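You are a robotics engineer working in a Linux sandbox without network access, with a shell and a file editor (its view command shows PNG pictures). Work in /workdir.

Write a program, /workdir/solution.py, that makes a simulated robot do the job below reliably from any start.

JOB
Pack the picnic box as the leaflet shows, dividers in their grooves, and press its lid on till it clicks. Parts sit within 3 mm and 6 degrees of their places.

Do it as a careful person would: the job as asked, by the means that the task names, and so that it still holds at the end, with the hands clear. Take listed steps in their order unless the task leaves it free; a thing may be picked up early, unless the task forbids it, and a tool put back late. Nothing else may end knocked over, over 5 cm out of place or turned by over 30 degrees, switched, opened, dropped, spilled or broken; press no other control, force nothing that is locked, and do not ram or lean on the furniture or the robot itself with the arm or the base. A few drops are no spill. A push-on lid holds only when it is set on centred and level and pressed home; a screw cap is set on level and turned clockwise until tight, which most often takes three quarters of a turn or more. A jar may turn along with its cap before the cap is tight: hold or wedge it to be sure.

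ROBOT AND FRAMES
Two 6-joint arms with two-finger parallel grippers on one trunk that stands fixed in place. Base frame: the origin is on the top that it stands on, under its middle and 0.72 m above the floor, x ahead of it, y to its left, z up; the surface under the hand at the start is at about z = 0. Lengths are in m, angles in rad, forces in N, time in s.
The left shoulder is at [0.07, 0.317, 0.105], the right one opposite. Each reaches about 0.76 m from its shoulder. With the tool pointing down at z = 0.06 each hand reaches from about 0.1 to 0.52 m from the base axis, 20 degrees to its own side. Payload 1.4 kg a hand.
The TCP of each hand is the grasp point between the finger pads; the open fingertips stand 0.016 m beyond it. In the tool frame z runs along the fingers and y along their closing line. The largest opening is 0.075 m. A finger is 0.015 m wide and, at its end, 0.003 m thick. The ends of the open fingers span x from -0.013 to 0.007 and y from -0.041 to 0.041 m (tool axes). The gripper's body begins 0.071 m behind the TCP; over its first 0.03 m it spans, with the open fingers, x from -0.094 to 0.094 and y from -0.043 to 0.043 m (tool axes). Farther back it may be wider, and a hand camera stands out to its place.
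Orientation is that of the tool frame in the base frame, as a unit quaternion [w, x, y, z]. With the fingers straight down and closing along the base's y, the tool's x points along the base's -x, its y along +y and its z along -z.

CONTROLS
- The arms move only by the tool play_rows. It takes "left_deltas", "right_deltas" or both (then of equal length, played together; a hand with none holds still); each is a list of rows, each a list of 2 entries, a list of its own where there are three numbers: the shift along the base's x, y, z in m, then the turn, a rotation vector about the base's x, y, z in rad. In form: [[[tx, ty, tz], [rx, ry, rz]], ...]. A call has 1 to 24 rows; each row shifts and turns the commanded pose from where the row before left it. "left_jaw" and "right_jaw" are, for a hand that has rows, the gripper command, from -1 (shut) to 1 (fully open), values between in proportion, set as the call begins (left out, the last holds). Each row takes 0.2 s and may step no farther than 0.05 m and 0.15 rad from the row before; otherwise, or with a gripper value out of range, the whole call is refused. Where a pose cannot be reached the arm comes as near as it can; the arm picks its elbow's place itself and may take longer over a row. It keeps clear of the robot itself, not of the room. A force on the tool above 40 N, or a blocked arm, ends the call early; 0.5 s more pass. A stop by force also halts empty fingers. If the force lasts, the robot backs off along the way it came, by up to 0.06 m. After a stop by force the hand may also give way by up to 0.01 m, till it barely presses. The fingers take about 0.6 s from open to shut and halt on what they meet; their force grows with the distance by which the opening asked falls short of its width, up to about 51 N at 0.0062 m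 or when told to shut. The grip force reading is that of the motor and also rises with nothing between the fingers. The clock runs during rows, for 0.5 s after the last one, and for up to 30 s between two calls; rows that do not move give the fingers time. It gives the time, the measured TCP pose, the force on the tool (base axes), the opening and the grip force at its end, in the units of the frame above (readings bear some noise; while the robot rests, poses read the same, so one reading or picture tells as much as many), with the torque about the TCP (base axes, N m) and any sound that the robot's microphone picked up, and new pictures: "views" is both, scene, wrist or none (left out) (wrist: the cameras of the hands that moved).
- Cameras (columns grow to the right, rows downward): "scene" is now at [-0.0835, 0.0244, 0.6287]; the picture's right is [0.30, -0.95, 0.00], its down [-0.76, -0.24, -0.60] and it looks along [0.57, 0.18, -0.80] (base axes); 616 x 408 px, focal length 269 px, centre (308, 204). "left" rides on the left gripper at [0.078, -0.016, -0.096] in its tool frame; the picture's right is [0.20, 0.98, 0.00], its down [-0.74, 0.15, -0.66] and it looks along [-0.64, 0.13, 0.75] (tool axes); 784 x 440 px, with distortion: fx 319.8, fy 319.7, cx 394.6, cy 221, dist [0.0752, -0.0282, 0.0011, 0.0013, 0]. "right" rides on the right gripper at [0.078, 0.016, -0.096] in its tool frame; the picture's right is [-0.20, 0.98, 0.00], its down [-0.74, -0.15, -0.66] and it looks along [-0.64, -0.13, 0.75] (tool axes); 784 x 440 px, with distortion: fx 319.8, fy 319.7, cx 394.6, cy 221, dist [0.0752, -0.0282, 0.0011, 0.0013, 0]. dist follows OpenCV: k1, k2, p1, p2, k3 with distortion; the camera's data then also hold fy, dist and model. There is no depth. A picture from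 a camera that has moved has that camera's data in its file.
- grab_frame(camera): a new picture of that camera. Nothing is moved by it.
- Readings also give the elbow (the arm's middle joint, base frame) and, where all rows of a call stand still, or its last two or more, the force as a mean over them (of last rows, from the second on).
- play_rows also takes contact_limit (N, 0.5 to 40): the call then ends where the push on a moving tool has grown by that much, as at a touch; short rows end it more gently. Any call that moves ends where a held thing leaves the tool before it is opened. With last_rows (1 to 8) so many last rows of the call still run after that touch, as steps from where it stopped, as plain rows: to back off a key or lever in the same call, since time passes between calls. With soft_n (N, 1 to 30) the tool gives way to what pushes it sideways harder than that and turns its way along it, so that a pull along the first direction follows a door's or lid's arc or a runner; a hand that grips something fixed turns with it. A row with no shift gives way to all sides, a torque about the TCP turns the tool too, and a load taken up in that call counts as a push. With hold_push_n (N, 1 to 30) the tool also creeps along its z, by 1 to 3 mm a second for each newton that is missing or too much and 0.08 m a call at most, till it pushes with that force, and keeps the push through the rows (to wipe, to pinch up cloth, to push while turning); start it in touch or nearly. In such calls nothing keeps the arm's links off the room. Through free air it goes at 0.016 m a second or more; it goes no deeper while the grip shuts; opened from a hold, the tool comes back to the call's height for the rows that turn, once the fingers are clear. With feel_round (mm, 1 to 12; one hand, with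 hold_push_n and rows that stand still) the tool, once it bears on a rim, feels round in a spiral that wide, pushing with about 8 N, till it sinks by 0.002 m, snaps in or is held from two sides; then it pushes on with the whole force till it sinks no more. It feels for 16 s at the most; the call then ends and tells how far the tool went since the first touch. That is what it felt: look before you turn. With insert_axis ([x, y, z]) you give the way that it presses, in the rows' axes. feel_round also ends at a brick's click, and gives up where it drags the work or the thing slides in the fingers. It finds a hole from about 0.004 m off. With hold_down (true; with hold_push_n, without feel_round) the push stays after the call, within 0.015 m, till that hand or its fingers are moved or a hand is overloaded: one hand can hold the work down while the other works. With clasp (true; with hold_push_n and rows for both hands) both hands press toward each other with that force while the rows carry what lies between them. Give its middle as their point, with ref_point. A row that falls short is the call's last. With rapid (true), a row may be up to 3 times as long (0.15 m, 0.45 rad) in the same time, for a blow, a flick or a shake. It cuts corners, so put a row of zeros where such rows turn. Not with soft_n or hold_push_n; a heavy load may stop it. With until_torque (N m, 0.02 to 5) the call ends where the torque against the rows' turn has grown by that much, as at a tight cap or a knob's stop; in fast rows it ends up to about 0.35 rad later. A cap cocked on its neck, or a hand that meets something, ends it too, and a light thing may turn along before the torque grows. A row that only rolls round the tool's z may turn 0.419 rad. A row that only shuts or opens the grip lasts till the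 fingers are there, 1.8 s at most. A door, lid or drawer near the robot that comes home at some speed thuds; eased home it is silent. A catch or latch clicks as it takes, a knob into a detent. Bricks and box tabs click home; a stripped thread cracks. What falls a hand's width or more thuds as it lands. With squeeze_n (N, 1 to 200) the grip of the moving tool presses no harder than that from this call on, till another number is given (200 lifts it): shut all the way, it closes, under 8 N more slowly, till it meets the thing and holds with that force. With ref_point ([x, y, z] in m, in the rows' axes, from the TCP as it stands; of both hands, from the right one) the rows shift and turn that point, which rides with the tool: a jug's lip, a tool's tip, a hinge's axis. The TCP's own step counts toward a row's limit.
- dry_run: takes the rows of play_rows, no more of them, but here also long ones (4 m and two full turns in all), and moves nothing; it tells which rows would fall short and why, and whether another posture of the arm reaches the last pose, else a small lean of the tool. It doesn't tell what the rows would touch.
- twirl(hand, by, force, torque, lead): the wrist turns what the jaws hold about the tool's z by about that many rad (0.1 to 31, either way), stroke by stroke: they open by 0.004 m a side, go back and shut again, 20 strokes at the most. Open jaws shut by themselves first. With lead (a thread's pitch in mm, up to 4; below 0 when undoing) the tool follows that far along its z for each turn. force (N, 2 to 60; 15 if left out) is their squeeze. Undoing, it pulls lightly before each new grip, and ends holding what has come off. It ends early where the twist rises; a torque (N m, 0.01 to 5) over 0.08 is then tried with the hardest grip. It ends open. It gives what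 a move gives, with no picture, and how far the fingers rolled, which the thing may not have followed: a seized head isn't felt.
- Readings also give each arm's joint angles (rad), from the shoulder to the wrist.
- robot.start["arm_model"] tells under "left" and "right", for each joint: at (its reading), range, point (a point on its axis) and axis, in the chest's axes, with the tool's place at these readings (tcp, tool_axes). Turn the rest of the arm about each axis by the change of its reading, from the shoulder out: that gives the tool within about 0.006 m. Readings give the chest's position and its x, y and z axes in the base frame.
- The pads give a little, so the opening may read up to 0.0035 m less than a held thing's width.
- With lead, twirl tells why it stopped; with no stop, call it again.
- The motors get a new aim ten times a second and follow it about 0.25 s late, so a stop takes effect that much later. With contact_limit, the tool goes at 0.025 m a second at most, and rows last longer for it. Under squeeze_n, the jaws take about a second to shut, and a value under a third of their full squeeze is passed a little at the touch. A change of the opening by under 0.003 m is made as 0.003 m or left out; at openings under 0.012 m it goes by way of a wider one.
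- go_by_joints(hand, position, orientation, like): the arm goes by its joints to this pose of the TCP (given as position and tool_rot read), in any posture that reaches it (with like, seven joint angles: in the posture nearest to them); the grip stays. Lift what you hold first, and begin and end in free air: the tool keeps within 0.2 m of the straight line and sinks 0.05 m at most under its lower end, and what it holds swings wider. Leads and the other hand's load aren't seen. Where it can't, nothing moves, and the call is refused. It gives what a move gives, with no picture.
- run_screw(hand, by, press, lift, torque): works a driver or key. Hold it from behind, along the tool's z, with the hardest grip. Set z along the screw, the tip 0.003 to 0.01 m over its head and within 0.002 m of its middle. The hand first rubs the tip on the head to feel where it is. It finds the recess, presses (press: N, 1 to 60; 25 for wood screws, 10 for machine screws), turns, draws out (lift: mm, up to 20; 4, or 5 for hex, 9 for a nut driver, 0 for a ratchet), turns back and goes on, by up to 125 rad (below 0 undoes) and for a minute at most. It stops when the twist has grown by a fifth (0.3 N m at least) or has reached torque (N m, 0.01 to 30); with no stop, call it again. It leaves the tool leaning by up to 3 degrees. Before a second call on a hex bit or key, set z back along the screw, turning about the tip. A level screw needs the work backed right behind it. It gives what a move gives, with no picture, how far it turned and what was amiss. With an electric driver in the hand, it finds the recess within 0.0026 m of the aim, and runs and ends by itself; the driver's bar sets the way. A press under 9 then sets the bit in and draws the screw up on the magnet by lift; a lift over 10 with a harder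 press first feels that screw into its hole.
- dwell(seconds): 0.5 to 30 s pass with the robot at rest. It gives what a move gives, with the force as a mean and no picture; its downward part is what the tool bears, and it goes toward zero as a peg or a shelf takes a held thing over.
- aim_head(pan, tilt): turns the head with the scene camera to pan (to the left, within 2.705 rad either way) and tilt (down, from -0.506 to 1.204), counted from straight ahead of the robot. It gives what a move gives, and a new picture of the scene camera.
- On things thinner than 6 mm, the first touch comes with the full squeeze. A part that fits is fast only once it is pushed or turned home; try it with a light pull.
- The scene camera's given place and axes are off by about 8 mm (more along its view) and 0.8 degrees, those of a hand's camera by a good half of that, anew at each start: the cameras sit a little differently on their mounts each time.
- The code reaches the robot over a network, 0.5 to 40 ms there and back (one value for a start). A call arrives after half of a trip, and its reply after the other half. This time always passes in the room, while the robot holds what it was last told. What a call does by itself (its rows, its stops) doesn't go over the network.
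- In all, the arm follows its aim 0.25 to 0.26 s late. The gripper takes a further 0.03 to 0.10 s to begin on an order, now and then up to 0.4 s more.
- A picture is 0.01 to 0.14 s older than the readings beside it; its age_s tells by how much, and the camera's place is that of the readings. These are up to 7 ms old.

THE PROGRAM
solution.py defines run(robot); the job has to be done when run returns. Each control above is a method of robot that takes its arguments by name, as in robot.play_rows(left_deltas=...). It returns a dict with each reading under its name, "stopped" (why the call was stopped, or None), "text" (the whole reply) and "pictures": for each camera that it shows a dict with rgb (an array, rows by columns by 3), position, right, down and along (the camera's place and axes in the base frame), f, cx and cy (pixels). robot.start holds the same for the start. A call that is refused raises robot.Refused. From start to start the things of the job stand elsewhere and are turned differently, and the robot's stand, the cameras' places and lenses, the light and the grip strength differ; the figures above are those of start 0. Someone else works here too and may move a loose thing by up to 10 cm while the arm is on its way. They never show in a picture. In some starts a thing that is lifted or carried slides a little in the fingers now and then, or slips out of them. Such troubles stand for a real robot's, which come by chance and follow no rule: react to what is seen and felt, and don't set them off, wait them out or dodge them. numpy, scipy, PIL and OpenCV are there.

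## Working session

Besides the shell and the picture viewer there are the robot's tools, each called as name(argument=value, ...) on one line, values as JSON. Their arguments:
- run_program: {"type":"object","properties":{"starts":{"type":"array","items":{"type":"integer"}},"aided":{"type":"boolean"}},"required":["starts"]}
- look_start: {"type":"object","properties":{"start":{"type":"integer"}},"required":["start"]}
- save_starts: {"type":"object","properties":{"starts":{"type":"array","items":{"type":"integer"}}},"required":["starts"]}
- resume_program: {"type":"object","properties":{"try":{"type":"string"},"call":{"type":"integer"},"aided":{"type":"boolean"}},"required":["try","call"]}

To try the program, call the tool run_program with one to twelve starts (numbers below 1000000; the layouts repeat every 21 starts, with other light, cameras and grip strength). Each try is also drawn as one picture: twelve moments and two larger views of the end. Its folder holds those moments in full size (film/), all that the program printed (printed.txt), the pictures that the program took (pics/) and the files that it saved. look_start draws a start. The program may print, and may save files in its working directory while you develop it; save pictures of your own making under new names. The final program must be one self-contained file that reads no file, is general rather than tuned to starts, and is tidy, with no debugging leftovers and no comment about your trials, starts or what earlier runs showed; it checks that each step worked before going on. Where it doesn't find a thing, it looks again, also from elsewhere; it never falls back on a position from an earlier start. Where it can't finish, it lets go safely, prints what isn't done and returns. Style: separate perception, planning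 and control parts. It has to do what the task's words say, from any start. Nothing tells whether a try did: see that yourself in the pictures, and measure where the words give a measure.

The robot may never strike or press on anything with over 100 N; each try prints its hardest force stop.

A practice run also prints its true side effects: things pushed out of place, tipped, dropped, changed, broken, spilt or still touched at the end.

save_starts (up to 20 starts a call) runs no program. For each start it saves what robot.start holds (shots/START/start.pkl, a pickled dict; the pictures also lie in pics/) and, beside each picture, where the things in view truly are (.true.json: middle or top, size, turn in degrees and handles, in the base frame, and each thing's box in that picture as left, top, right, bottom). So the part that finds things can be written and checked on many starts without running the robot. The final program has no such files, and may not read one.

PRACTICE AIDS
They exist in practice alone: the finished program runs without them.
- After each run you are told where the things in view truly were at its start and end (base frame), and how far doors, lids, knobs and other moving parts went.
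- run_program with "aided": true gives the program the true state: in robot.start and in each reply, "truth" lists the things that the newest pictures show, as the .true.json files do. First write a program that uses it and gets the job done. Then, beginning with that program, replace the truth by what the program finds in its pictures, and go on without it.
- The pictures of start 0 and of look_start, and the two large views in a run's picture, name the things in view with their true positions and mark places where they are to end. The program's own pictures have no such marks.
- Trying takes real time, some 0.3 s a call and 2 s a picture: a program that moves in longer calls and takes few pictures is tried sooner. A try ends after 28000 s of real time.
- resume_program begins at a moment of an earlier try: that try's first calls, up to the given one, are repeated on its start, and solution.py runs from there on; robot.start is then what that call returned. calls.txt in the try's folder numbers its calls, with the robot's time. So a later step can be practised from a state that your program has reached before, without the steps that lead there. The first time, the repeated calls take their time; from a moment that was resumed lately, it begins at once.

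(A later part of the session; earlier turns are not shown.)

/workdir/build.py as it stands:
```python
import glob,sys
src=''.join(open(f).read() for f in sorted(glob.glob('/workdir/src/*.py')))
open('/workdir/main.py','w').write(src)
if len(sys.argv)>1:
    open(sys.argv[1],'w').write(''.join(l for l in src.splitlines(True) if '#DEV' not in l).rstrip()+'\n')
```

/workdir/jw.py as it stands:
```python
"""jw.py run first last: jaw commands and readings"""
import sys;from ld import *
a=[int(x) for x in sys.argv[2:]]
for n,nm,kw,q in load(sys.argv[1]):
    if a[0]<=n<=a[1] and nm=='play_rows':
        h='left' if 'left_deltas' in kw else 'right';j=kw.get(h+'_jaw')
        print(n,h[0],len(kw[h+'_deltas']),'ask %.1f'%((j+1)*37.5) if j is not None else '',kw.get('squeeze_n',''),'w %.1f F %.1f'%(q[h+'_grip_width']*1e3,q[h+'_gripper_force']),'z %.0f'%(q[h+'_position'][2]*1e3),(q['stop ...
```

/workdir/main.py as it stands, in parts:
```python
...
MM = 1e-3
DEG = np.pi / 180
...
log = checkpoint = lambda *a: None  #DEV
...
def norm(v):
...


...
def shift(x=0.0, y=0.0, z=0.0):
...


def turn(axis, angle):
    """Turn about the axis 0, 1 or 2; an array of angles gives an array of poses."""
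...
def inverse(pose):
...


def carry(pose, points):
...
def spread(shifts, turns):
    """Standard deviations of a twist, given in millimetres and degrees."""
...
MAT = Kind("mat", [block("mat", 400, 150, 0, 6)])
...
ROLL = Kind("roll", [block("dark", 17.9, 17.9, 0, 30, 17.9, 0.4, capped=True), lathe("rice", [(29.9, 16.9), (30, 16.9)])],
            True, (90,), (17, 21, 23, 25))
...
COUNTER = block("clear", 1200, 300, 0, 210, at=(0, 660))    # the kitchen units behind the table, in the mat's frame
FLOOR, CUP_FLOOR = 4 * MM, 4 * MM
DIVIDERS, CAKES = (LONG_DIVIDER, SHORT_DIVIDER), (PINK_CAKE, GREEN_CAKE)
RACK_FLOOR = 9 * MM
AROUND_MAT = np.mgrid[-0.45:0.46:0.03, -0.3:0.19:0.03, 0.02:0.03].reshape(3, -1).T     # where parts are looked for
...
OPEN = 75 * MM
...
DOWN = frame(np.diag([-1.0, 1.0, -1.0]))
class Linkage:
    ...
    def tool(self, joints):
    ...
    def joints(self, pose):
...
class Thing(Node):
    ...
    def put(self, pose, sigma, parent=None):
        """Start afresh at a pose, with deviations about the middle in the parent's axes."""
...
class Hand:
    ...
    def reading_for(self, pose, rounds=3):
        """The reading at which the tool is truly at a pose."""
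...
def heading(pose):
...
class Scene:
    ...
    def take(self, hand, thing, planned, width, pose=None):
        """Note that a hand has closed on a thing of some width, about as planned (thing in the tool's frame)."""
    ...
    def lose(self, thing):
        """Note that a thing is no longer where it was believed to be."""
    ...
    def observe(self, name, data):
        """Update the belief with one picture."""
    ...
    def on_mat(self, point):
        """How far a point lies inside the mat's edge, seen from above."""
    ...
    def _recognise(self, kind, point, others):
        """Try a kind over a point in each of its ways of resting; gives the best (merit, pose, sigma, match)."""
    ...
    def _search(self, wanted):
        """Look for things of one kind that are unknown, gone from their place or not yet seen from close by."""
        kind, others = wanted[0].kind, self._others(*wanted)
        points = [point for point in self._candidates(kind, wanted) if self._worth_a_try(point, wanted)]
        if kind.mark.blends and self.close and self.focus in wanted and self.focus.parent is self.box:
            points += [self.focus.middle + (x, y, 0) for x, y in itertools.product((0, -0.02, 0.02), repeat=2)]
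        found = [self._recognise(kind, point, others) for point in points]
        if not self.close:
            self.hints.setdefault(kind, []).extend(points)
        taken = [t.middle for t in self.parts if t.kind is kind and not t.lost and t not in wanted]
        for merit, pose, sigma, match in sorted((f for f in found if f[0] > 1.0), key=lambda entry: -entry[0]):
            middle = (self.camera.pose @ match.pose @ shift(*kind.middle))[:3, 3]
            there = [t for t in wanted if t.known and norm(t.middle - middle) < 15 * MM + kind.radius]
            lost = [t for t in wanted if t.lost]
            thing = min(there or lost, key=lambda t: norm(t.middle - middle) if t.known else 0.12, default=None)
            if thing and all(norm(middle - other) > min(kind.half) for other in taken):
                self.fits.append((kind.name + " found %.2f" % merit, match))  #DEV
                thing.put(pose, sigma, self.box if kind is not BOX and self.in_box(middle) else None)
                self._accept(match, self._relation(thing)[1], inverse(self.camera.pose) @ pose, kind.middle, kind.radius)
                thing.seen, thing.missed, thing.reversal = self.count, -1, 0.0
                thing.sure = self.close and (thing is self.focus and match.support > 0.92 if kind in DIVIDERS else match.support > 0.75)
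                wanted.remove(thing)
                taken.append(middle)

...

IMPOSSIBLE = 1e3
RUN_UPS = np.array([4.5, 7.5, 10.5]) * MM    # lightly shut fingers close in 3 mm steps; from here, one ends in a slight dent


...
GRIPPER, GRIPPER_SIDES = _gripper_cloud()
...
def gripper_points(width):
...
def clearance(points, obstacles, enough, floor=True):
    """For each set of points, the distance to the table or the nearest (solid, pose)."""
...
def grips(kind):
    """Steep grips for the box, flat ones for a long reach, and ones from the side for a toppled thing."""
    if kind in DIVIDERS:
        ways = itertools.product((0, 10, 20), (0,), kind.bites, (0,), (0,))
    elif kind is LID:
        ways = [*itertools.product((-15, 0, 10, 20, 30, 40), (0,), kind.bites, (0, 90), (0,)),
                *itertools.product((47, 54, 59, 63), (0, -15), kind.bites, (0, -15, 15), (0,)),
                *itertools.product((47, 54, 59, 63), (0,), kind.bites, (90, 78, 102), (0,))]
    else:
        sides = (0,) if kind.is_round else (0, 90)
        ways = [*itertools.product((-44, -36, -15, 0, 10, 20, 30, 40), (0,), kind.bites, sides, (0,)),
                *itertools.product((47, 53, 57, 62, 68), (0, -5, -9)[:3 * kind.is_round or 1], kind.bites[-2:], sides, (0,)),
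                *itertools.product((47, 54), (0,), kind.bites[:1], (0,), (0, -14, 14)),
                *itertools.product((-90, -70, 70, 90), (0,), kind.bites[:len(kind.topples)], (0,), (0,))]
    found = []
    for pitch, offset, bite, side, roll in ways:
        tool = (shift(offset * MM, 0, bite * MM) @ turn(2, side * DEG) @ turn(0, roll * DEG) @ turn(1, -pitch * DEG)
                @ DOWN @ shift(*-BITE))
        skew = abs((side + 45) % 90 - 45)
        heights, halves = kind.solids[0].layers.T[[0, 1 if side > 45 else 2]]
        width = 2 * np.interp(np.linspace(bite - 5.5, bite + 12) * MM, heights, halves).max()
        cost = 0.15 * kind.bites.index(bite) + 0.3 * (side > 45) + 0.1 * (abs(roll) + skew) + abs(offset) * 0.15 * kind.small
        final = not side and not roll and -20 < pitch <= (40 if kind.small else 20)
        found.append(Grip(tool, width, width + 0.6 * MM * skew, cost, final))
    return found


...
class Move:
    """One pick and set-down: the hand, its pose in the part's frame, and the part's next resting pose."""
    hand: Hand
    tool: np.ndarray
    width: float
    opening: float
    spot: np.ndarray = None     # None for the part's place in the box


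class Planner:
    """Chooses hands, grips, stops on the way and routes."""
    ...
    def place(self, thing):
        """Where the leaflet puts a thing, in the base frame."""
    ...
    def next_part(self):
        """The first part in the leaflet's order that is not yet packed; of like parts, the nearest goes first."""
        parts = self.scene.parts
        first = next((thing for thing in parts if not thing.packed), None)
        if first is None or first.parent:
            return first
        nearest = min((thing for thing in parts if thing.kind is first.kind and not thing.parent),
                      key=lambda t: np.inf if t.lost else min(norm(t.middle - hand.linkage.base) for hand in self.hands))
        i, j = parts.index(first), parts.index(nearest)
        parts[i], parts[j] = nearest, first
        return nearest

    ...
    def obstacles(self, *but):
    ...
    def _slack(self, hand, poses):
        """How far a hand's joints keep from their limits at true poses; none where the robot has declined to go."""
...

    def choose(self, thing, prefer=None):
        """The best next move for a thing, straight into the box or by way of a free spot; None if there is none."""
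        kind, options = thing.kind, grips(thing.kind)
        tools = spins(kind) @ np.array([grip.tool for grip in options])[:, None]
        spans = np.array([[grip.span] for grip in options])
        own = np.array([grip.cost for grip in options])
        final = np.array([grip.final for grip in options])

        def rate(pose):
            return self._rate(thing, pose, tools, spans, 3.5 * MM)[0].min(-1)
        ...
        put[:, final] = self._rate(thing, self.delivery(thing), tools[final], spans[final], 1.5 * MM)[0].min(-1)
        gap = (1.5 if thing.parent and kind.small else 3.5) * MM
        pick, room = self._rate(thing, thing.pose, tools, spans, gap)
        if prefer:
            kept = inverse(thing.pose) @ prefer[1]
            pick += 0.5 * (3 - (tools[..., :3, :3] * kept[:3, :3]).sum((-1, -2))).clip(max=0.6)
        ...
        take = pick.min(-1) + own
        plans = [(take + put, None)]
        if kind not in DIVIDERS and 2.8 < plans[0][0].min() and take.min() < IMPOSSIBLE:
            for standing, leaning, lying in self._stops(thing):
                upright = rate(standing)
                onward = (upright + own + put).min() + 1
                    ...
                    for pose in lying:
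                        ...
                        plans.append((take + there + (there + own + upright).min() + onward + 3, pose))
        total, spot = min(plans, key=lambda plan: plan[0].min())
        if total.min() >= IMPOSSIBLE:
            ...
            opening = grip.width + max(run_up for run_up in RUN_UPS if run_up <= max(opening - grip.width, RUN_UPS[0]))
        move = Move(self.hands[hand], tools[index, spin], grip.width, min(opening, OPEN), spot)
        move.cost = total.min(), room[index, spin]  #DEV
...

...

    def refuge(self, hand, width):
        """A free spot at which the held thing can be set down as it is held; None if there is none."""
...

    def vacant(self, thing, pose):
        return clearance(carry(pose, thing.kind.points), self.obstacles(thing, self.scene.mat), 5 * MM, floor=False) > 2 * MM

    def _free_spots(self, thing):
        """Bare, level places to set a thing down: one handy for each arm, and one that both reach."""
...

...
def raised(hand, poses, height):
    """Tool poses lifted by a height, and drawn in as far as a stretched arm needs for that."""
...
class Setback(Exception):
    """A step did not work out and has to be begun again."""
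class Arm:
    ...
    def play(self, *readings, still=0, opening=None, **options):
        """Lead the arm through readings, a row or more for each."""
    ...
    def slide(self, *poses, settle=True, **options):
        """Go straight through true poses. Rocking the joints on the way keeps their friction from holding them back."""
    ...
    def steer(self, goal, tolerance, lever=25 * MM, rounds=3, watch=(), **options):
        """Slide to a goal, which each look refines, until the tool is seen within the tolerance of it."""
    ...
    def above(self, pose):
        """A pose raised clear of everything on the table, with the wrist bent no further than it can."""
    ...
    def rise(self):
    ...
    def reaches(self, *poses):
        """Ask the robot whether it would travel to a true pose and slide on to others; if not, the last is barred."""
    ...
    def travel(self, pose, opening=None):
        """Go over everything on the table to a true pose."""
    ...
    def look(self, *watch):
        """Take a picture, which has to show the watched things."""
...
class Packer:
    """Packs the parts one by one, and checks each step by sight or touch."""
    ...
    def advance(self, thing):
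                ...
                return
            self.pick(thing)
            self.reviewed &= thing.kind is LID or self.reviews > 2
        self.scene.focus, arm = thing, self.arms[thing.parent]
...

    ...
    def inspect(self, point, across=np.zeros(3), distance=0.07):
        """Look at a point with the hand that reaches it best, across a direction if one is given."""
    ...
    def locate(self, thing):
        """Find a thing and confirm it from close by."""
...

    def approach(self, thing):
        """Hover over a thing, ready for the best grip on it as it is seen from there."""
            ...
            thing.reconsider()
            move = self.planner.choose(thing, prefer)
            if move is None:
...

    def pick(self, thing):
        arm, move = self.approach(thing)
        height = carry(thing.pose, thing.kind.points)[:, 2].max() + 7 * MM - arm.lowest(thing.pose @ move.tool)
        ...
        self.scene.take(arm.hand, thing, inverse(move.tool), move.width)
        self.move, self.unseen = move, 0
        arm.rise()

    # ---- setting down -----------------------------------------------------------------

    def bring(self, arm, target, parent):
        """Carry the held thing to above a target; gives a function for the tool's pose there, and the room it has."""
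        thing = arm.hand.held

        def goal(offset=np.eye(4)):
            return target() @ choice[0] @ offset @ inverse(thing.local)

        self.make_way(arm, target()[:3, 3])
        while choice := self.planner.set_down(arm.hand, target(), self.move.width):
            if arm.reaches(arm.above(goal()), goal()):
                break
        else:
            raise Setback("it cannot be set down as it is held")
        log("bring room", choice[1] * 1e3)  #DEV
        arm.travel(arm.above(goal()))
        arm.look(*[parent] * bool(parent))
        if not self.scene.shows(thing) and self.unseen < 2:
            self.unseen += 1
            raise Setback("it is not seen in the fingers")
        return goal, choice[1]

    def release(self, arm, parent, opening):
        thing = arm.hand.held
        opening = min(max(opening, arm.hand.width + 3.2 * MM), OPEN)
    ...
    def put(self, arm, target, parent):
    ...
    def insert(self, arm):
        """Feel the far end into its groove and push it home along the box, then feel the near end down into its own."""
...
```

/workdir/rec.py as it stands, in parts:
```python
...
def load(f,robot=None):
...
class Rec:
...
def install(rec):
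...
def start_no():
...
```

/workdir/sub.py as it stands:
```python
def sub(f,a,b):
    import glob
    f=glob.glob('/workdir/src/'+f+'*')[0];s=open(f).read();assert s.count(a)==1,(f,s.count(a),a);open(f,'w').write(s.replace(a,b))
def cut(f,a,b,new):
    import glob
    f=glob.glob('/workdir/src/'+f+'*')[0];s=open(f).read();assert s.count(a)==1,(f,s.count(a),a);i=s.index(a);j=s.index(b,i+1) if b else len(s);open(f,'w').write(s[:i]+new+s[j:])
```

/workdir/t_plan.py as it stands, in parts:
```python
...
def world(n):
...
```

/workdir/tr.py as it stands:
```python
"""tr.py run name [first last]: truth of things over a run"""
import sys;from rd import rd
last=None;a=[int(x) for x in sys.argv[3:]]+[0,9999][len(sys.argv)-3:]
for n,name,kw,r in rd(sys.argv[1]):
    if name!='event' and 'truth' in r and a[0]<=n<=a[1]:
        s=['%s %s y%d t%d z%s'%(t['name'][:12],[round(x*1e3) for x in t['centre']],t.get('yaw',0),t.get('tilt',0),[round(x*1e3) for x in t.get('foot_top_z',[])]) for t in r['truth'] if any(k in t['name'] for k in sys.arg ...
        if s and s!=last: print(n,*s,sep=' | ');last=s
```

```bash
cd /workdir && awk '$1>=189 && $1<=272' runs/031_start19/dev.txt | grep -v ' look ' | sed 's/^ *\([0-9]*\) *[0-9.]* *[0-9]* */\1 /' | cut -c1-230 | grep -v travel | head -70; awk '$1>=500 && $1<=520' runs/031_start19/dev.txt | sed 's/^ *\([0-9]*\) *[0-9.]* *[0-9]* */\1 /' | cut -c1-200 | head -24
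```

```text
189 DONE roll 0.06 [0.1 0.  0.1 0.  0.4 0. ]
189 ===  roll
189 PACKED roll 0.06
189 ===  roll
189 pick roll left [8.4 4.1] [649.5 653.5  19. ] tilt 56 False
192 SETBACK no grip reaches it
192 ===  roll
208 SETBACK no grip reaches it
208 ===  roll
214 SETBACK no grip reaches it
214 ===  roll
245 pick roll left [8.8 8.3] [649.  652.6  18.7] tilt 54 False
250 slide [ 1.7  1.6  1.7  6.5 -6.   3.9] [-0.2  0.8  1. ]
251 miss [-0.9 -2.6 -1.3 -7.6  6.1 10.4]
252 slide [-0.6  0.3 -3.5 -1.1  4.2  0.1] [-1.2  0.3  0.3]
253 miss [ 0.8 -1.2  4.1  2.4 -4.1 -5.8]
254 slide [ 0.4  1.6  1.   3.4 -2.9  3.2] [-3.9 -3.1 -0.4]
255 miss [-0.5 -1.5 -1.7 -5.7  3.7  0.8]
256 slide [-0.7 -1.  -3.3 -4.4  9.5 -2.3] [2.4 2.1 0. ]
257 miss [ 1.5  0.5  4.7  6.1 -9.4  2.2]
258 slide [-0.1  1.1  0.9  0.7 -2.5  0.2] [0.8 0.  0. ]
259 miss [  1.    0.6  -1.  -19.6  54.7  -6.3]
260 nip 10.2 1 2.8 0.7
262 slide [ 1.   0.4 -2.9  4.3 -2.1 -2.2] [5.4 2.4 0.5]
263 bring room 8.714164675681634
266 slide [-0.1  0.5 -0.6  0.6  0.6  1.6] [-1.   0.4 -0.5]
267 miss [ 0.4 -0.3  0.9 -1.7 -2.3 -4.3]
269 slide [0.8 0.1 0.2 1.7 0.5 0.8] [ 0.6  0.4 -0.5]
270 DONE roll inf [-225.5 -175.4   -3.     0.1   -0.     0. ]
270 ===  roll
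270 pick roll left [ 1.5 10. ] [405.3 436.8  21.4] tilt 0 True
500 look left 0.4s mat 0.99/167 | box 0.91/138 | long divider 1.00/98 | short divider 0.67/61 | roll 0.92/53 | roll 0.82/55 | roll 0.92/63 | roll 0.90/40 | blue cup 0.83/30 | red cup 0.86/43 | pink ca
500 REVIEW 0.17 0.06 0.16 0.23 0.08 0.15 0.14 0.15 0.71 0.50 0.12 0.33 0.04
500 ===  lid
502 travel [ 2.3 -0.7 -0.7  4.7 -4.1 -9. ]
503 look left 0.5s mat 0.91/124
505 travel [ 0.5  0.3 -0.6  4.   0.5  0.3]
506 look left 0.4s mat 0.89/124
507 look scene 1.0s 
508 travel [-1.8 -1.8 -0.6 -3.8  0.4  9.2]
509 travel [ 0.5 -0.5  0.7 -0.2  0.3  2.9]
510 look scene 1.5s 
511 look scene 1.2s 
512 look scene 2.0s 
513 look scene 1.4s 
515 travel [-0.6 -0.1 -0.7  2.  -1.6 -3.4]
516 look left 1.5s mat 1.00/123 | box 0.94/115 | long divider 0.94/68
517 travel [-2.  -1.   0.2 -7.1  6.9  2.5]
520 travel [ 1.3  2.   0.2  4.5 -5.8  4.5]
```

```bash
cd /workdir && python3 rv.py 31.19 0.9 784 440 503 506 507 516; awk '$1>=520' runs/031_start19/dev.txt | sed 's/^ *\([0-9]*\) *[0-9.]* *[0-9]* */\1 /' | grep -v travel | cut -c1-170 | head -40; python3 - <<'EOF'
import sys;sys.path.insert(0,'/workdir')
import rec,main as M,numpy as np
pk=rec.load('/workdir/runs/031_start19/snap/cp0500.pkl');l=pk.scene.lid;print(l.known and l.middle*1e3,l.sure,l.lost,l.known and M.heading(l.pose)/M.DEG)
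EOF
```

```text
521 look right 0.7s fingers 0.84/165 | mat 0.83/88 | box 0.84/43 | short divider 0.44/16
526 look left 0.5s mat 0.70/132 | box 0.89/66
529 look left 0.6s mat 1.00/111 | box 0.96/46
532 look left 2.2s mat 0.99/226 | box 0.92/138 | long divider 0.95/123 | short divider 0.38/55
535 look left 0.6s mat 0.96/162 | WIDE | box 0.94/99 | long divider 0.84/56
538 look left 0.5s mat 0.91/136 | lid found 1.20 0.66/293
541 look left 0.6s mat 0.90/124
544 look left 0.3s mat 0.88/121
547 look left 0.4s mat 0.96/161 | box 0.97/69 | long divider 0.68/37
550 look left 2.3s mat 0.98/152 | box 0.97/149 | long divider 0.99/108 | short divider 0.82/66
553 look left 1.2s mat 0.94/120
556 look right 0.2s fingers 0.97/165 | mat 0.99/183
559 look left 0.8s mat 0.95/131
562 look left 1.9s mat 0.99/206 | box 0.92/132 | long divider 0.94/67 | short divider 0.86/35
565 look left 0.7s mat 0.91/132
568 look left 1.0s mat 0.95/158 | lid found 1.03 0.62/279
571 look left 0.5s mat 0.90/125 | lid found 1.42 0.92/399
571 SETBACK no grip reaches it
571 ===  lid
574 look left 0.5s mat 0.92/128 | lid found 1.45 0.95/407
574 SETBACK no grip reaches it
574 ===  lid
577 look left 0.4s mat 0.90/127 | lid found 1.46 0.95/391
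577 SETBACK no grip reaches it
577 ===  lid
580 look left 0.3s mat 0.91/124 | lid found 1.43 0.94/380
580 SETBACK no grip reaches it
580 ===  lid
583 look left 0.4s mat 0.93/126 | lid found 1.43 0.94/380
583 SETBACK no grip reaches it
583 ===  lid
586 look left 0.5s mat 0.92/125 | lid found 1.41 0.93/380
586 SETBACK no grip reaches it
586 ===  lid
586 end
[734.2 482.1  30.4] False False 145.19453897273968
```

View /workdir/v/a.png

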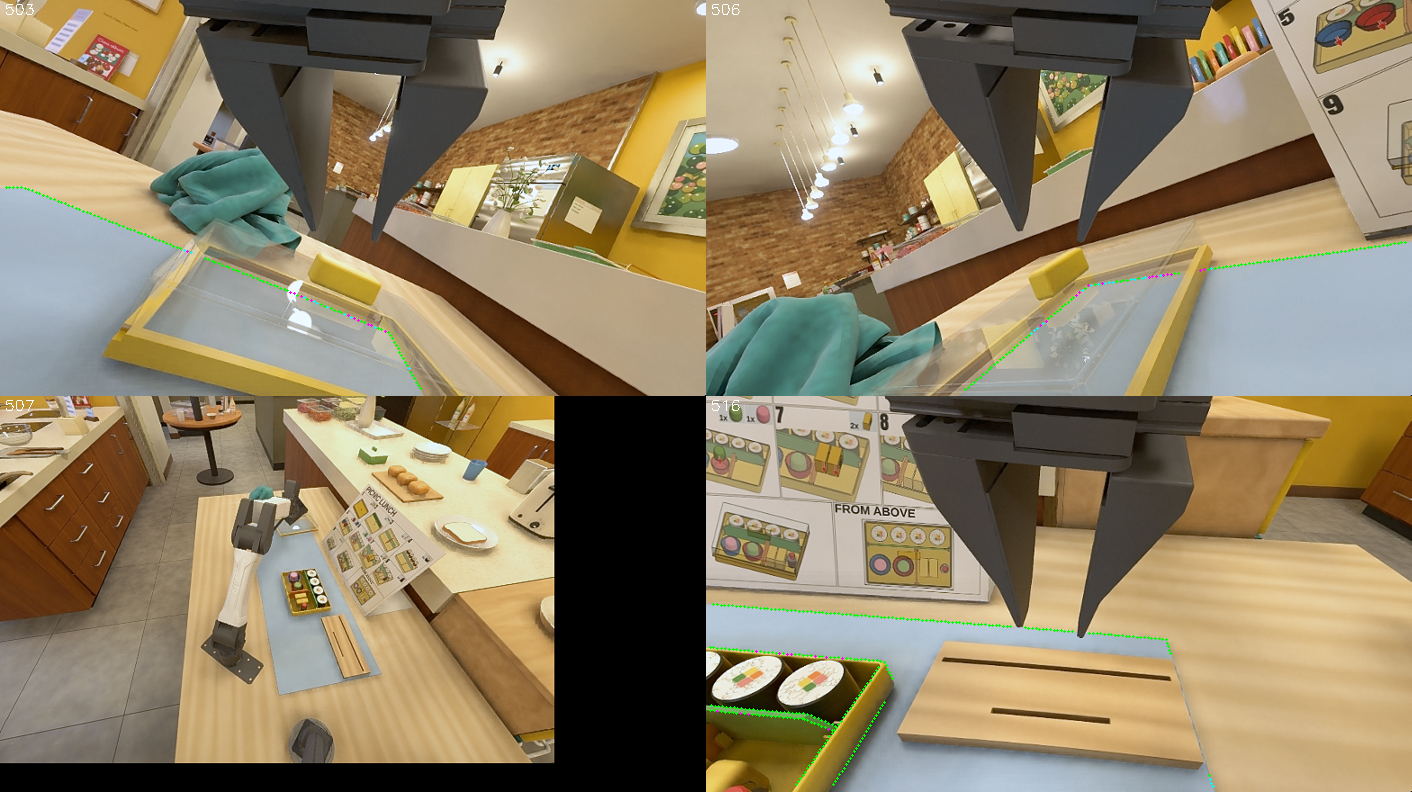

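```bash
cd /workdir && cat > e.py <<'EOF'
from sub import *
sub('d','''        found = [self._recognise(kind, point, others) for point in points]
''','''        if self.close and self.focus in wanted and not self.focus.lost:
            points.append(carry(self.focus.pose, kind.mark.centre[None])[0])
        found = [self._recognise(kind, point, others) for point in points]
''')
EOF
python3 e.py && python3 build.py && python3 replay.py 31.19 500 506; python3 replay.py 31.19 189 215;
cat > x_drag.py <<'EOF'
import sys; sys.path.insert(0,'/workdir')
import rec,numpy as np,itertools
import main as M
from main import *
TIP=np.array([1.2,0,15.8])*MM
def poses_at(pl,hand,thing,point):
    x,y,_=point-hand.linkage.base
    ways=list(itertools.product(range(40,66,2),(0,45,-45,60,-60,75,-75,90,-90),range(-20,21,5)))
    R=np.array([turn(2,np.arctan2(y,x)+p*DEG)@turn(1,-t*DEG)@turn(2,f*DEG)@DOWN for t,f,p in ways])
    pts=carry(R,gripper_points(0.)[GRIPPER[:,2]>15*MM]);R[:,:3,3]=point-pts[np.arange(len(R)),pts[...,2].argmin(1)]
    room=clearance(carry(R,gripper_points(0.)),pl.obstacles(thing),15*MM);slack=pl._slack(hand,R);J=hand.linkage.joints(hand.reading_for(R,1))
    cost=np.exp(-room/(4*MM))+np.exp(-(J[:,2]-.5)/.15)+1e3*(slack<.04)+1e3*(room<1*MM)
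    i=cost.argmin();M.log('way',ways[i],cost[i],room[i]*1e3,J[i]);return R[i]
def run(robot):
    r=rec.Rec(robot);log=rec.install(r);pk=M.Packer(r);sc=pk.scene;pl=pk.planner;s=rec.start_no()
    sc.observe('scene',r.start['pictures']['scene']);pk.locate(sc.box)
    hand=sc.hands['left'];arm=pk.arms[hand]
    def truth(t):
        c=[x for x in r.truth if x['name']=='seaweed rice roll'];x=min(c,key=lambda x:norm(np.array(x['centre'])-t.middle));return np.array(x['centre'])*1e3,x['tilt']
    pk.inspect(carry(sc.mat.pose,np.array([[-.33,-.08,0]]))[0],distance=.1)
    t=max((t for t in sc.parts if t.kind is ROLL and t.known),key=lambda t:norm(t.middle-hand.linkage.base));pk.locate(t)
    for k in range(3):
        log('AT',t.middle*1e3,truth(t),norm((t.middle-hand.linkage.base)[:2]))
        way=(hand.linkage.base-t.middle)*(1,1,0);way/=norm(way)
        if sc.on_mat(t.middle)[0]<-.017: way=-sc.mat.pose[:3,1]
        top=lambda:carry(t.pose,np.array([[0,0,.03]]))[0]-way*6*MM
        pose=poses_at(pl,hand,t,top());d=top()
        goal=lambda h:shift(*(top()-d+(0,0,h*MM)))@pose
        print(arm.reaches(arm.above(pose),pose))
        arm.travel(arm.above(pose),opening=0);arm.look()
        arm.steer(lambda:raised(hand,goal(0),14*MM),3*MM)
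        arm.slide(goal(0));arm.look();log('TOUCH',truth(t),hand.force)
        g=goal(-5);arm.slide(g,settle=False);log('PRESS',truth(t),hand.force)
        for j in range(1,5):
            arm.play(hand.reading_for(shift(*way*j*10*MM)@g),still=1);log('DRAG',truth(t),hand.force,(hand.pose@shift(*TIP))[:3,3]*1e3)
        arm.look();arm.rise();sc.lose(t);arm.play(still=2,opening=OPEN);pk.locate(t)
    log('AT',t.middle*1e3,truth(t),norm((t.middle-hand.linkage.base)[:2]))
EOF
cat > solution.py <<'EOF'
import sys; sys.path.insert(0,'/workdir')
import x_drag
def run(robot): x_drag.run(robot)
EOF
python3 -c "
import x_drag
from t_plan import *
M=x_drag.M;M.log=print
for n in (20,19,18):
    sc=world(n);pl=Planner(sc);h=sc.hands['left'];t=max((t for t in sc.parts if t.kind is ROLL and t.known),key=lambda t:norm(t.middle-h.linkage.base));x_drag.poses_at(pl,h,t,t.middle+(0,0,.015))
"
```

```text
503 l lid*71
506 l T err(-1.6 -0.7 -0.6) true(-426.4 67.2 24.0) t2/3 
192 l fin91 WIDE rol99
195 l fin89 rol83
198 l fin90 rol83
199 s GC72 lid81
202 s GC81 lid83
203 s GC32 lid60
204 s GC25 lid63 GC*72
205 s GC38 lid77
208 l fin92 rol*85
211 l fin88 WIDE rol75
214 l fin93 rol8 rol*97
way (62, -60, -20) 0.6706940275126179 4.262144111504454 [ 0.43  1.22  0.67  0.2  -0.32 -1.23]
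way (58, 90, 15) 0.03407817626029166 15.0 [ 0.54  0.96  1.18 -0.    0.22  1.71]
way (58, 90, 15) 0.0402320811183675 15.0 [0.52 1.   1.11 0.03 0.22 1.71]
```

run_program(starts=[20,19], aided=true)

```text
start 20: the program crashed; ended at 56 s after 41 calls; force stops 0; side effects: none; picture: runs/032_start20/film.png
truly, at the start (base frame, m): seaweed rice roll middle [0.735, 0.595, 0.015], turned 48.0 degrees; long divider middle [0.297, 0.021, 0.026], turned -135.0 degrees; short divider middle [0.269, 0.049, 0.026], turned -135.0 degrees; sauce bottle middle [0.189, 0.032, 0.026], turned -52.0 degrees; seaweed rice roll middle [0.544, 0.55, 0.021], turned 136.0 degrees; seaweed rice roll middle [0.495, 0.583, 0.019], turned -26.0 degrees; seaweed rice roll middle [0.33, 0.548, 0.015], turned -58.0 degrees; fluted cup middle [0.36, 0.405, 0.017], turned 73.0 degrees; rice cake middle [0.132, 0.191, 0.022], turned -74.0 degrees; fluted cup middle [0.24, 0.415, 0.011], turned -109.0 degrees; rice cake middle [0.259, 0.192, 0.022], turned 34.0 degrees; omelette slice middle [0.116, 0.013, 0.015], turned -155.0 degrees; omelette slice middle [0.339, -0.041, 0.015], turned -25.0 degrees; snap lid middle [0.654, 0.463, 0.031], turned -135.0 degrees; flags drawer middle [0.437, -0.414, 0.042], slid to 0.0 (shut 0.0, open 0.22); candles drawer middle [0.437, -0.414, -0.098], slid to 0.0 (shut 0.0, open 0.22)
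truly, at the end (base frame, m): seaweed rice roll middle [0.735, 0.595, 0.015], turned 46.0 degrees; long divider middle [0.297, 0.021, 0.026], turned -135.0 degrees; short divider middle [0.269, 0.049, 0.026], turned -135.0 degrees; sauce bottle middle [0.189, 0.032, 0.026], turned -52.0 degrees; seaweed rice roll middle [0.544, 0.55, 0.021], turned 136.0 degrees; seaweed rice roll middle [0.33, 0.548, 0.015], turned -58.0 degrees; fluted cup middle [0.36, 0.405, 0.017], turned 73.0 degrees; rice cake middle [0.132, 0.191, 0.022], turned -74.0 degrees; fluted cup middle [0.24, 0.415, 0.011], turned -109.0 degrees; rice cake middle [0.259, 0.192, 0.022], turned 34.0 degrees; omelette slice middle [0.339, -0.041, 0.015], turned -25.0 degrees; snap lid middle [0.654, 0.462, 0.031], turned -135.0 degrees; picnic lunch kit board middle [0.438, 0.297, 0.009], turned -135.0 degrees; picnic box middle [0.395, 0.239, 0.019], turned -135.0 degrees; cupcake middle [0.532, -0.409, 0.192]; flags drawer middle [0.437, -0.414, 0.042], slid to 0.0 (shut 0.0, open 0.22)
truly, parts that move: flags drawer slides from 0 (shut) to 220 (open) mm: 0 at the start, 0 to 0 on the way, 0 at the end; candles drawer slides from 0 (shut) to 220 (open) mm: 0 at the start, 0 to 0 on the way, 0 at the end
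True
Traceback (most recent call last):
  File "solution.py", line 3, in run
    def run(robot): x_drag.run(robot)
                    ~~~~~~~~~~^^^^^^^
  File "/workdir/x_drag.py", line 36, in run
    arm.look();arm.rise();sc.lose(t);arm.play(still=2,opening=OPEN);pk.locate(t)
                                                                    ~~~~~~~~~^^^
  File "/workdir/main.py", line 2018, in locate
    raise Setback("it was something else")
main.Setback: it was something else

start 19: the program ran to its end; ended at 86 s after 68 calls; force stops 0; side effects: none; picture: runs/032_start19/film.png
truly, at the start (base frame, m): seaweed rice roll middle [0.656, 0.658, 0.019], turned 125.0 degrees; long divider middle [0.297, 0.021, 0.026], turned -135.0 degrees; short divider middle [0.269, 0.049, 0.026], turned -135.0 degrees; sauce bottle middle [0.177, 0.042, 0.026], turned -38.0 degrees; seaweed rice roll middle [0.452, 0.65, 0.015], turned -83.0 degrees; seaweed rice roll middle [0.526, 0.544, 0.021], turned 51.0 degrees; seaweed rice roll middle [0.315, 0.432, 0.015], turned 137.0 degrees; fluted cup middle [0.236, 0.512, 0.011], turned 53.0 degrees; rice cake middle [0.242, 0.385, 0.016], turned -122.0 degrees; fluted cup middle [0.137, 0.248, 0.011], turned 60.0 degrees; rice cake middle [0.161, 0.346, 0.016], turned 174.0 degrees; omelette slice middle [0.338, -0.008, 0.021], turned 112.0 degrees; omelette slice middle [0.262, 0.132, 0.021], turned 22.0 degrees; snap lid middle [0.741, 0.49, 0.03], turned 142.0 degrees; flags drawer middle [0.437, -0.414, 0.042], slid to 0.0 (shut 0.0, open 0.22); candles drawer middle [0.437, -0.414, -0.098], slid to 0.0 (shut 0.0, open 0.22)
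truly, at the end (base frame, m): seaweed rice roll middle [0.64, 0.648, 0.021], turned 123.0 degrees; long divider middle [0.297, 0.021, 0.026], turned -135.0 degrees; short divider middle [0.269, 0.049, 0.026], turned -135.0 degrees; sauce bottle middle [0.177, 0.042, 0.026], turned -38.0 degrees; seaweed rice roll middle [0.452, 0.65, 0.015], turned -83.0 degrees; seaweed rice roll middle [0.526, 0.544, 0.021], turned 51.0 degrees; seaweed rice roll middle [0.315, 0.432, 0.015], turned 137.0 degrees; rice cake middle [0.242, 0.385, 0.016], turned -122.0 degrees; fluted cup middle [0.137, 0.248, 0.011], turned 60.0 degrees; rice cake middle [0.161, 0.346, 0.016], turned 174.0 degrees; omelette slice middle [0.338, -0.008, 0.021], turned 112.0 degrees; omelette slice middle [0.262, 0.132, 0.021], turned 22.0 degrees; snap lid middle [0.741, 0.49, 0.03], turned 142.0 degrees; flags drawer middle [0.437, -0.414, 0.042], slid to 0.0 (shut 0.0, open 0.22); teal class t-shirt middle [0.804, 0.729, 0.032], its own corners (two of the hem, then the upper outer ends) [[0.745, 0.782, 0.001], [0.802, 0.737, 0.001], [0.769, 0.625, 0.001], [0.82, 0.822, 0.001]], the middle of its top edge [0.848, 0.654, 0.005], 21% lying open; candles drawer middle [0.437, -0.414, -0.098], slid to 0.0 (shut 0.0, open 0.22)
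truly, parts that move: flags drawer slides from 0 (shut) to 220 (open) mm: 0 at the start, 0 to 0 on the way, 0 at the end; candles drawer slides from 0 (shut) to 220 (open) mm: 0 at the start, 0 to 0 on the way, 0 at the end
True
True
True
```

```bash
cd /workdir && for s in 20 19; do sed 's/^ *\([0-9]*\) *[0-9.]* *[0-9]* */\1 /' runs/032_start$s/dev.txt | grep -v "travel\|slide" | sed 's/array//g' | cut -c1-140 | awk 'NR>6'; done
```

```text
12 look left 0.3s mat 1.00/96 | roll 0.96/81 | lid 0.84/214
14 look left 0.2s mat 0.99/78 | roll 0.99/81 | WIDE | lid 0.98/254
14 miss [ 1.2 -0.5  4.6  1.2 -6.2 -3.7]
16 look left 0.2s mat 1.00/80 | roll 0.95/85 | lid 0.98/256
16 miss [ 0.2 -0.5  1.1 -3.8 -1.3 -1.4]
18 look left 0.2s mat 1.00/77 | roll 0.90/81 | lid 0.98/248
18 TOUCH (([735., 595.,  15.]), 0) [1.1 1.2 0.5]
19 PRESS (([735., 595.,  15.]), 0) [-1.   0.2  1. ]
20 DRAG (([735., 596.,  15.]), 0) [3.3 2.2 0.5] [724.8 598.3  31.8]
21 DRAG (([734., 596.,  14.]), 0) [3. 2. 1.] [716.3 604.   31. ]
22 DRAG (([733., 598.,  16.]), 4) [3.4 1.1 0.2] [709.9 611.6  31.1]
23 DRAG (([735., 595.,  15.]), 0) [ 3.2  1.3 -0.4] [701.5 619.5  28. ]
24 look left 0.3s mat 1.00/72 | roll 0.90/115 | lid 0.90/233
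27 look scene 0.2s long divider 0.81/21 | short divider 0.90/21 | blue cup 1.00/30 | red cup 0.70/40 | pink cake 0.97/39 | omelette 0.97/40 
31 look left 0.5s fingers 0.95/167 | mat 1.00/89 | roll 0.94/32 | WIDE | lid 0.80/232
34 look scene 0.3s long divider 0.81/21 | short divider 1.00/21 | blue cup 1.00/19 | red cup 1.00/40 | pink cake 1.00/39 | omelette 0.97/40 
35 look scene 0.3s long divider 0.30/20 | short divider 0.73/22 | blue cup 0.46/26 | red cup 0.50/40 | pink cake 0.42/40 | bottle 0.58/31 | 
38 look left 0.9s fingers 0.96/168 | mat 1.00/111 | box 0.83/120 | WIDE | lid 0.91/185 | blue cup found 1 0.84/70
41 look left 0.3s fingers 0.97/168 | mat 0.87/151 | box 1.00/69 | blue cup 0.79/52 | lid 0.81/229 | red cup found 1. 0.93/72
11 look left 0.2s mat 0.99/70 | roll 0.99/80
11 miss [ 2.3 -0.2  2.2  6.5 -4.8 -3.4]
13 look left 0.2s mat 0.98/81 | roll 0.94/84
13 miss [-0.3 -1.1 -0.9 -1.9  4.5 -0.1]
15 look left 0.2s mat 0.93/45 | roll 0.92/62
15 TOUCH (([656., 658.,  19.]), 16) [-1.6 -1.1 -1.3]
16 PRESS (([656., 658.,  19.]), 16) [-0.3  1.   0.9]
17 DRAG (([656., 658.,  19.]), 16) [2.1 1.5 0.8] [652.9 649.1  35.2]
18 DRAG (([653., 656.,  20.]), 4) [2.2 1.9 1. ] [644.2 643.5  36.7]
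19 DRAG (([653., 655.,  20.]), 0) [1.7 2.1 0.5] [636.2 638.7  37. ]
20 DRAG (([655., 657.,  19.]), 17) [-0.7 -1.1 -0.2] [624.9 632.5  30.7]
21 look left 0.2s mat 1.00/33 | roll 0.94/82
24 look scene 0.3s long divider 1.00/21 | short divider 0.86/21 | roll 1.00/53 | red cup 1.00/40 | pink cake 0.97/34 | green cake 0.69/36 | 
28 look left 0.6s fingers 0.88/163 | mat 0.93/122 | lid found 1.02 0.62/235 | roll found 1.34 0.89/74
28 AT [645.3 649.9  19.2] (([655., 658.,  19.]), 17) 0.6819194069786276
28 way (58, 90, 15) 0.05526565184636631 15.0 [0.5 1.1 1.  0.1 0.2 1.7]
31 look left 0.2s mat 1.00/114 | roll 0.98/82
33 look left 0.2s mat 0.99/74 | roll 0.99/80
33 miss [ 0.1 -0.   0.8  4.1 -1.9 -2.2]
35 look left 0.2s mat 0.93/44 | roll 0.86/59
35 TOUCH (([655., 658.,  19.]), 17) [-1.2 -0.6 -0.4]
36 PRESS (([655., 658.,  19.]), 17) [0.6 0.3 0.9]
37 DRAG (([654., 657.,  19.]), 17) [3.8 3.  0.8] [650.8 650.   35.4]
38 DRAG (([652., 655.,  20.]), 4) [ 2.9  1.3 -0.4] [643.6 644.9  36.9]
39 DRAG (([647., 652.,  20.]), 0) [3.1 1.3 0.5] [634.9 640.1  36.7]
40 DRAG (([646., 651.,  20.]), 1) [2.7 2.  0.9] [626.1 634.8  36.9]
41 look left 0.2s mat 0.91/44 | WIDE | roll 0.79/72
44 look scene 0.2s long divider 1.00/21 | short divider 1.00/21 | roll 1.00/52 | red cup 1.00/40 | pink cake 0.97/33 | green cake 0.81/36 | 
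48 look left 0.5s fingers 0.86/163 | mat 0.95/117 | lid found 1.06 0.65/234 | roll found 1.88 0.99/74
48 AT [634.4 642.9  21.4] (([646., 651.,  21.]), 0) 0.6689777960318476
48 way (60, 90, 15) 0.032335589008964515 15.0 [ 0.5  1.   1.2 -0.   0.2  1.7]
51 look left 0.1s mat 0.99/107 | roll 0.98/84
53 look left 0.2s mat 1.00/79 | roll 0.99/81
53 miss [-0.1  0.3 -0.5  0.9  1.3 -1.2]
55 look left 0.2s mat 1.00/41 | roll 0.98/64
55 TOUCH (([646., 651.,  21.]), 0) [-1.1 -1.2 -0.5]
56 PRESS (([646., 651.,  21.]), 0) [0.2 0.1 1.6]
57 DRAG (([644., 651.,  20.]), 0) [2.6 1.6 0.4] [637.6 640.9  37.8]
58 DRAG (([640., 648.,  20.]), 0) [ 2.5  0.3 -0.3] [628.8 635.9  37.4]
59 DRAG (([640., 648.,  20.]), 0) [ 2.4  1.7 -0.1] [620.2 629.7  37.4]
60 DRAG (([640., 648.,  21.]), 0) [ 2.2  0.2 -0.7] [609.9 623.2  31.7]
61 look left 0.2s mat 1.00/28 | WIDE | roll 0.96/84
64 look scene 0.4s long divider 1.00/21 | short divider 1.00/21 | roll 1.00/52 | red cup 1.00/40 | pink cake 0.97/33 | green cake 0.61/36 | 
68 look left 1.2s fingers 0.89/163 | mat 0.94/119 | roll 1.00/20 | lid found 1.07 0.62/244 | roll found 1.84 0.99/74
68 AT [628.  640.   21.4] (([640., 648.,  21.]), 0) 0.6619573155095023
```

```bash
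cd /workdir && cat > e.py <<'EOF'
from sub import *
sub('e','''IMPOSSIBLE = 1e3
''','''IMPOSSIBLE = 1e3
EASY_REACH = 0.66
''')
sub('e','(90, 78, 102), (0,))]','(90, 78, 102, 67, 113), (0,))]')
sub('e','''    spot: np.ndarray = None     # None for the part's place in the box
''','''    spot: np.ndarray = None     # None for the part's place in the box
    stroke: list = None         # poses that the part is led through before it is set down
''')
sub('e','''    def choose(self, thing, prefer=None):
        """The best next move for a thing, straight into the box or by way of a free spot; None if there is none."""''',
'''    def choose(self, thing, prefer=None, strokes=None):
        """The best next move for a thing: into the box, to a free spot, or through a stroke and back. None if there is none."""''')
sub('e','''        plans = [(take + put, None)]
        if kind not in DIVIDERS and 2.8 < plans[0][0].min() and take.min() < IMPOSSIBLE:''',
'''        plans = [(take + put, None)]
        if strokes:
            plans = [(take + rate(stroke[0]) + rate(stroke[-1]), thing.pose, stroke) for stroke in strokes]
        elif kind not in DIVIDERS and 2.8 < plans[0][0].min() and take.min() < IMPOSSIBLE:''')
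sub('e','''        total, spot = min(plans, key=lambda plan: plan[0].min())''','''        total, *way = min(plans, key=lambda plan: plan[0].min())''')
sub('e','min(opening, OPEN), spot)','min(opening, OPEN), *way)')
sub('e','''    def refuge(self, hand, width):''','''    def nearest_foot(self, point):
        return min((hand.linkage.base for hand in self.hands), key=lambda foot: norm(point - foot))

    def remoteness(self, thing):
        return norm(thing.middle - self.nearest_foot(thing.middle))

    def strokes(self, thing):
        """Ways to rake a far thing nearer in a corner of the lid, round the mat's edge if it stands off the mat."""
        scene, foot, margin = self.scene, self.nearest_foot(thing.middle), 12 * MM
        radius, axes = thing.kind.half.max(), scene.mat.pose[:3, :2].T
        axes = axes * np.sign(axes @ (foot - thing.middle))[:, None]
        path = [thing.middle * (1, 1, 0)]
        grounded = scene.on_mat(path[0])[0] < 3 * MM - radius and thing.pose[2, 2] > np.cos(7 * DEG)
        while len(path) < 4 or (norm(path[-1] - foot) > EASY_REACH - margin and len(path) < 30):
            steps = path[-1] + margin * np.array([(foot - path[-1]) / norm(foot - path[-1]), *axes])
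            climbs = scene.on_mat(steps) > max(scene.on_mat(path[-1])[0] + 0.1 * MM, -radius - margin - 3 * MM)
            path.append(steps[np.argmin(climbs & grounded)])
        height = max(carry(thing.pose, thing.kind.points)[:, 2].max() - 22 * MM, MAT.height + 4 * MM)
        strokes = [[shift(*point + (half - radius - margin) @ axes + (0, 0, height)) @ turn(2, heading(scene.mat.pose) + yaw)
                    for point in path] for half, yaw in ((LID_HOLLOW, 0), (LID_HOLLOW[::-1], 90 * DEG))]
        return [stroke for stroke in strokes if all(self.vacant(scene.lid, pose, thing, scene.cloth) for pose in stroke)]

    def refuge(self, hand, width):''')
cut('e','    def vacant(self, thing, pose):','    def _free_spots','''    def vacant(self, thing, pose, *but):
        others, own = self.obstacles(thing, self.scene.mat, *but), [(solid, pose) for solid in thing.solids]
        theirs = np.vstack([carry(there, solid.points) for solid, there in others])
        return min(clearance(points, solids, 5 * MM, floor=False)
                   for points, solids in ((carry(pose, thing.kind.points), others), (theirs, own))) > 2 * MM

''')
sub('e','''key=lambda t: np.inf if t.lost else min(norm(t.middle - hand.linkage.base) for hand in self.hands))''','''key=lambda t: np.inf if t.lost else self.remoteness(t))''')
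sub('b','''FLOOR, CUP_FLOOR = 4 * MM, 4 * MM
''','''FLOOR, CUP_FLOOR = 4 * MM, 4 * MM
LID_HOLLOW = np.array([93, 67]) * MM
''')
sub('f','''    def approach(self, thing):''','''    def approach(self, thing, strokes):''')
sub('f','move = self.planner.choose(thing, prefer)','move = self.planner.choose(thing, prefer, strokes)')
sub('f','''    def pick(self, thing):
        arm, move = self.approach(thing)''','''    def pick(self, thing, strokes=None):
        arm, move = self.approach(thing, strokes)''')
sub('f','''        self.move, self.unseen = move, 0
        arm.rise()
''','''        self.move, self.unseen = move, 0
        arm.rise()

    def beyond_reach(self, thing):
        """Whether a far part has no grip, or has withstood the grips tried on it."""
        far = thing.kind.small and self.planner.remoteness(thing) > EASY_REACH + 0.015
        return far and (self.attempts[thing] % 4 == 0 or self.planner.choose(thing) is None)

    def rake(self, thing):
        """Draw a part nearer under the lid, which is then in hand and has to be set aside."""
        lid = self.scene.lid
        self.locate(lid)
        strokes = self.planner.strokes(thing)
        if not strokes:
            raise Setback("it is out of reach")
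        self.pick(lid, strokes)
        arm, stroke, seen = self.arms[lid.parent], self.move.stroke, thing.middle
        log("rake", len(stroke), stroke[0][:3, 3] * 1e3, stroke[-1][:3, 3] * 1e3)  #DEV
        goal, _ = self.bring(arm, lambda: shift(*(thing.middle - seen) * (1, 1, 0)) @ stroke[0], None)
        arm.steer(lambda: goal(shift(z=32 * MM)), 4 * MM, 0.1)
        arm.steer(goal, 3 * MM, 0.1)
        ways = [pose @ inverse(stroke[0]) for pose in stroke[1:]]
        poses = [way @ goal() for way in ways]
        thing.put(ways[-2] @ thing.pose, spread(np.array([10, 10, 3]), 8))
        thing.sure = False
        arm.slide(*poses, settle=False)
        arm.rise()
''')
sub('f','''            self.pick(thing)
            self.reviewed &=''','''            if self.beyond_reach(thing):
                return self.rake(thing)
            self.pick(thing)
            self.reviewed &=''')
EOF
python3 e.py && python3 build.py && cat > a.py <<'EOF'
from t_plan import *
for n in (20,19,18,15,3,16,0):
    sc=world(n);pl=Planner(sc);rolls=sorted((t for t in sc.parts if t.kind is ROLL and t.known),key=pl.remoteness)
    for t in rolls[:-1]: t.put(pl.place(t),spread(1,1),sc.box)
    t=rolls[-1];t0=time.time();st=pl.strokes(t);mv=pl.choose(t);ml=pl.choose(sc.lid)
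    print(n,'roll',mv and mv.cost,'lid',ml and ml.cost,len(st),st and len(st[0]),end=' ')
    mv=st and pl.choose(sc.lid,None,st)
    if mv:
        uv=lambda P:(inverse(sc.mat.pose)@P)[:3,3]*1e3
        print(mv.cost,'tilt',np.arccos(-mv.tool[2,2])/DEG,uv(t.pose),uv(mv.stroke[0]),uv(mv.stroke[-1]),mv.width,end='')
    print(' %.1fs'%(time.time()-t0))
EOF
python3 a.py; python3 tr.py 31.16 "omelette slice" 366 378 | cut -c1-200; python3 jw.py 31.16 366 378
```

```text
20 roll None lid (np.float64(4.688868881294599), np.float64(0.003265932780334567)) 2 20 (np.float64(4.965790122855604), np.float64(0.0032216192022252663)) tilt 54.0 [-420.73   -0.71    0.  ] [-357.63  -37.81   10.  ] [-310.02 -223.96   10.  ] 0.016 0.8s
19 roll (np.float64(6.707647768353433), np.float64(0.003975643402359676)) lid (np.float64(9.195268911215901), np.float64(0.0033568046820618355)) 2 5 (np.float64(9.114053283377746), np.float64(0.0033568046820618355)) tilt 63.0 [-409.41 -101.12    4.  ] [-372.31 -164.22   12.  ] [-325.74 -175.84   12.  ] 0.05 1.2s
18 roll (np.float64(8.846571998461435), np.float64(0.002975643402359675)) lid (np.float64(5.0109048180476226), np.float64(0.003265932780334567)) 2 6 (np.float64(4.136663176337437), np.float64(0.003265932780334567)) tilt 47.0 [-413.66  -85.56    3.  ] [-350.56 -122.66   11.  ] [-292.64 -138.34   11.  ] 0.016 1.1s
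15 roll (np.float64(7.177338271535659), np.float64(0.0009050559805184096)) lid (np.float64(4.679141104552405), np.float64(0.003265932780334567)) 2 6 (np.float64(4.094818249647274), np.float64(0.003265932780334567)) tilt 47.0 [-410.83  -94.05    4.  ] [-347.73 -131.15   12.  ] [-289.65 -146.21   12.  ] 0.016 1.2s
3 roll (np.float64(5.547985369206932), np.float64(0.006081096877725987)) lid None 2 6 (np.float64(4.444034560339293), np.float64(0.003265932780334567)) tilt 47.0 [-415.78 -155.56    3.  ] [-352.68 -192.66   11.  ] [-305.21 -211.76   11.  ] 0.016 1.1s
16 roll (np.float64(5.543417924371087), np.float64(0.0030810968777259893)) lid (np.float64(6.04598041781202), np.float64(0.0032216192022252663)) 2 4 (np.float64(5.544428464685119), np.float64(0.0032216192022252663)) tilt 54.0 [-397.39 -103.24    6.  ] [-360.29 -166.34   14.  ] [-325.38 -175.1    14.  ] 0.05 2.0s
0 roll (np.float64(2.5125075031784934), np.float64(0.01)) lid None 2 4 (np.float64(6.536189974067055), np.float64(0.0033568046820618355)) tilt 63.0 [-335.17 -132.94    6.  ] [-298.07 -196.04   14.  ] [-262.96 -204.02   14.  ] 0.05 0.5s
366 | omelette sli [357, -35, 10] y-59 t90 z[0, 19] | omelette sli [353, 231, 25] y44 t0 z[10, 39]
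372 | omelette sli [358, -35, 10] y35 t90 z[0, 19] | omelette sli [353, 231, 25] y44 t0 z[10, 39]
374 | omelette sli [358, -35, 76] y53 t89 z[66, 86] | omelette sli [353, 231, 25] y44 t0 z[10, 39]
375 | omelette sli [358, -35, 75] y61 t89 z[65, 85] | omelette sli [353, 231, 25] y44 t0 z[10, 39]
377 | omelette sli [280, 21, 124] y-140 t74 z[102, 145] | omelette sli [353, 231, 25] y44 t0 z[10, 39]
366 r 10 ask 49.7  w 50.0 F 0.1 z 38  495.4
368 r 5 ask 49.7  w 50.0 F 0.0 z 43  497.2
370 r 7   w 50.0 F 0.2 z 21  499.3
372 r 2 ask 0.0 1 w 40.1 F 0.9 z 21  501.1
373 r 1 ask 40.3 200 w 40.1 F 1.2 z 21  501.8
374 r 8   w 40.4 F 2.4 z 89  503.9
375 l 9   w 46.0 F 0.0 z 150  506.3
377 r 24   w 40.1 F 1.1 z 142 stopped in row 13 (right hand): the held thing lef 509.3
378 r 3   w 40.1 F 0.7 z 142  510.4
```

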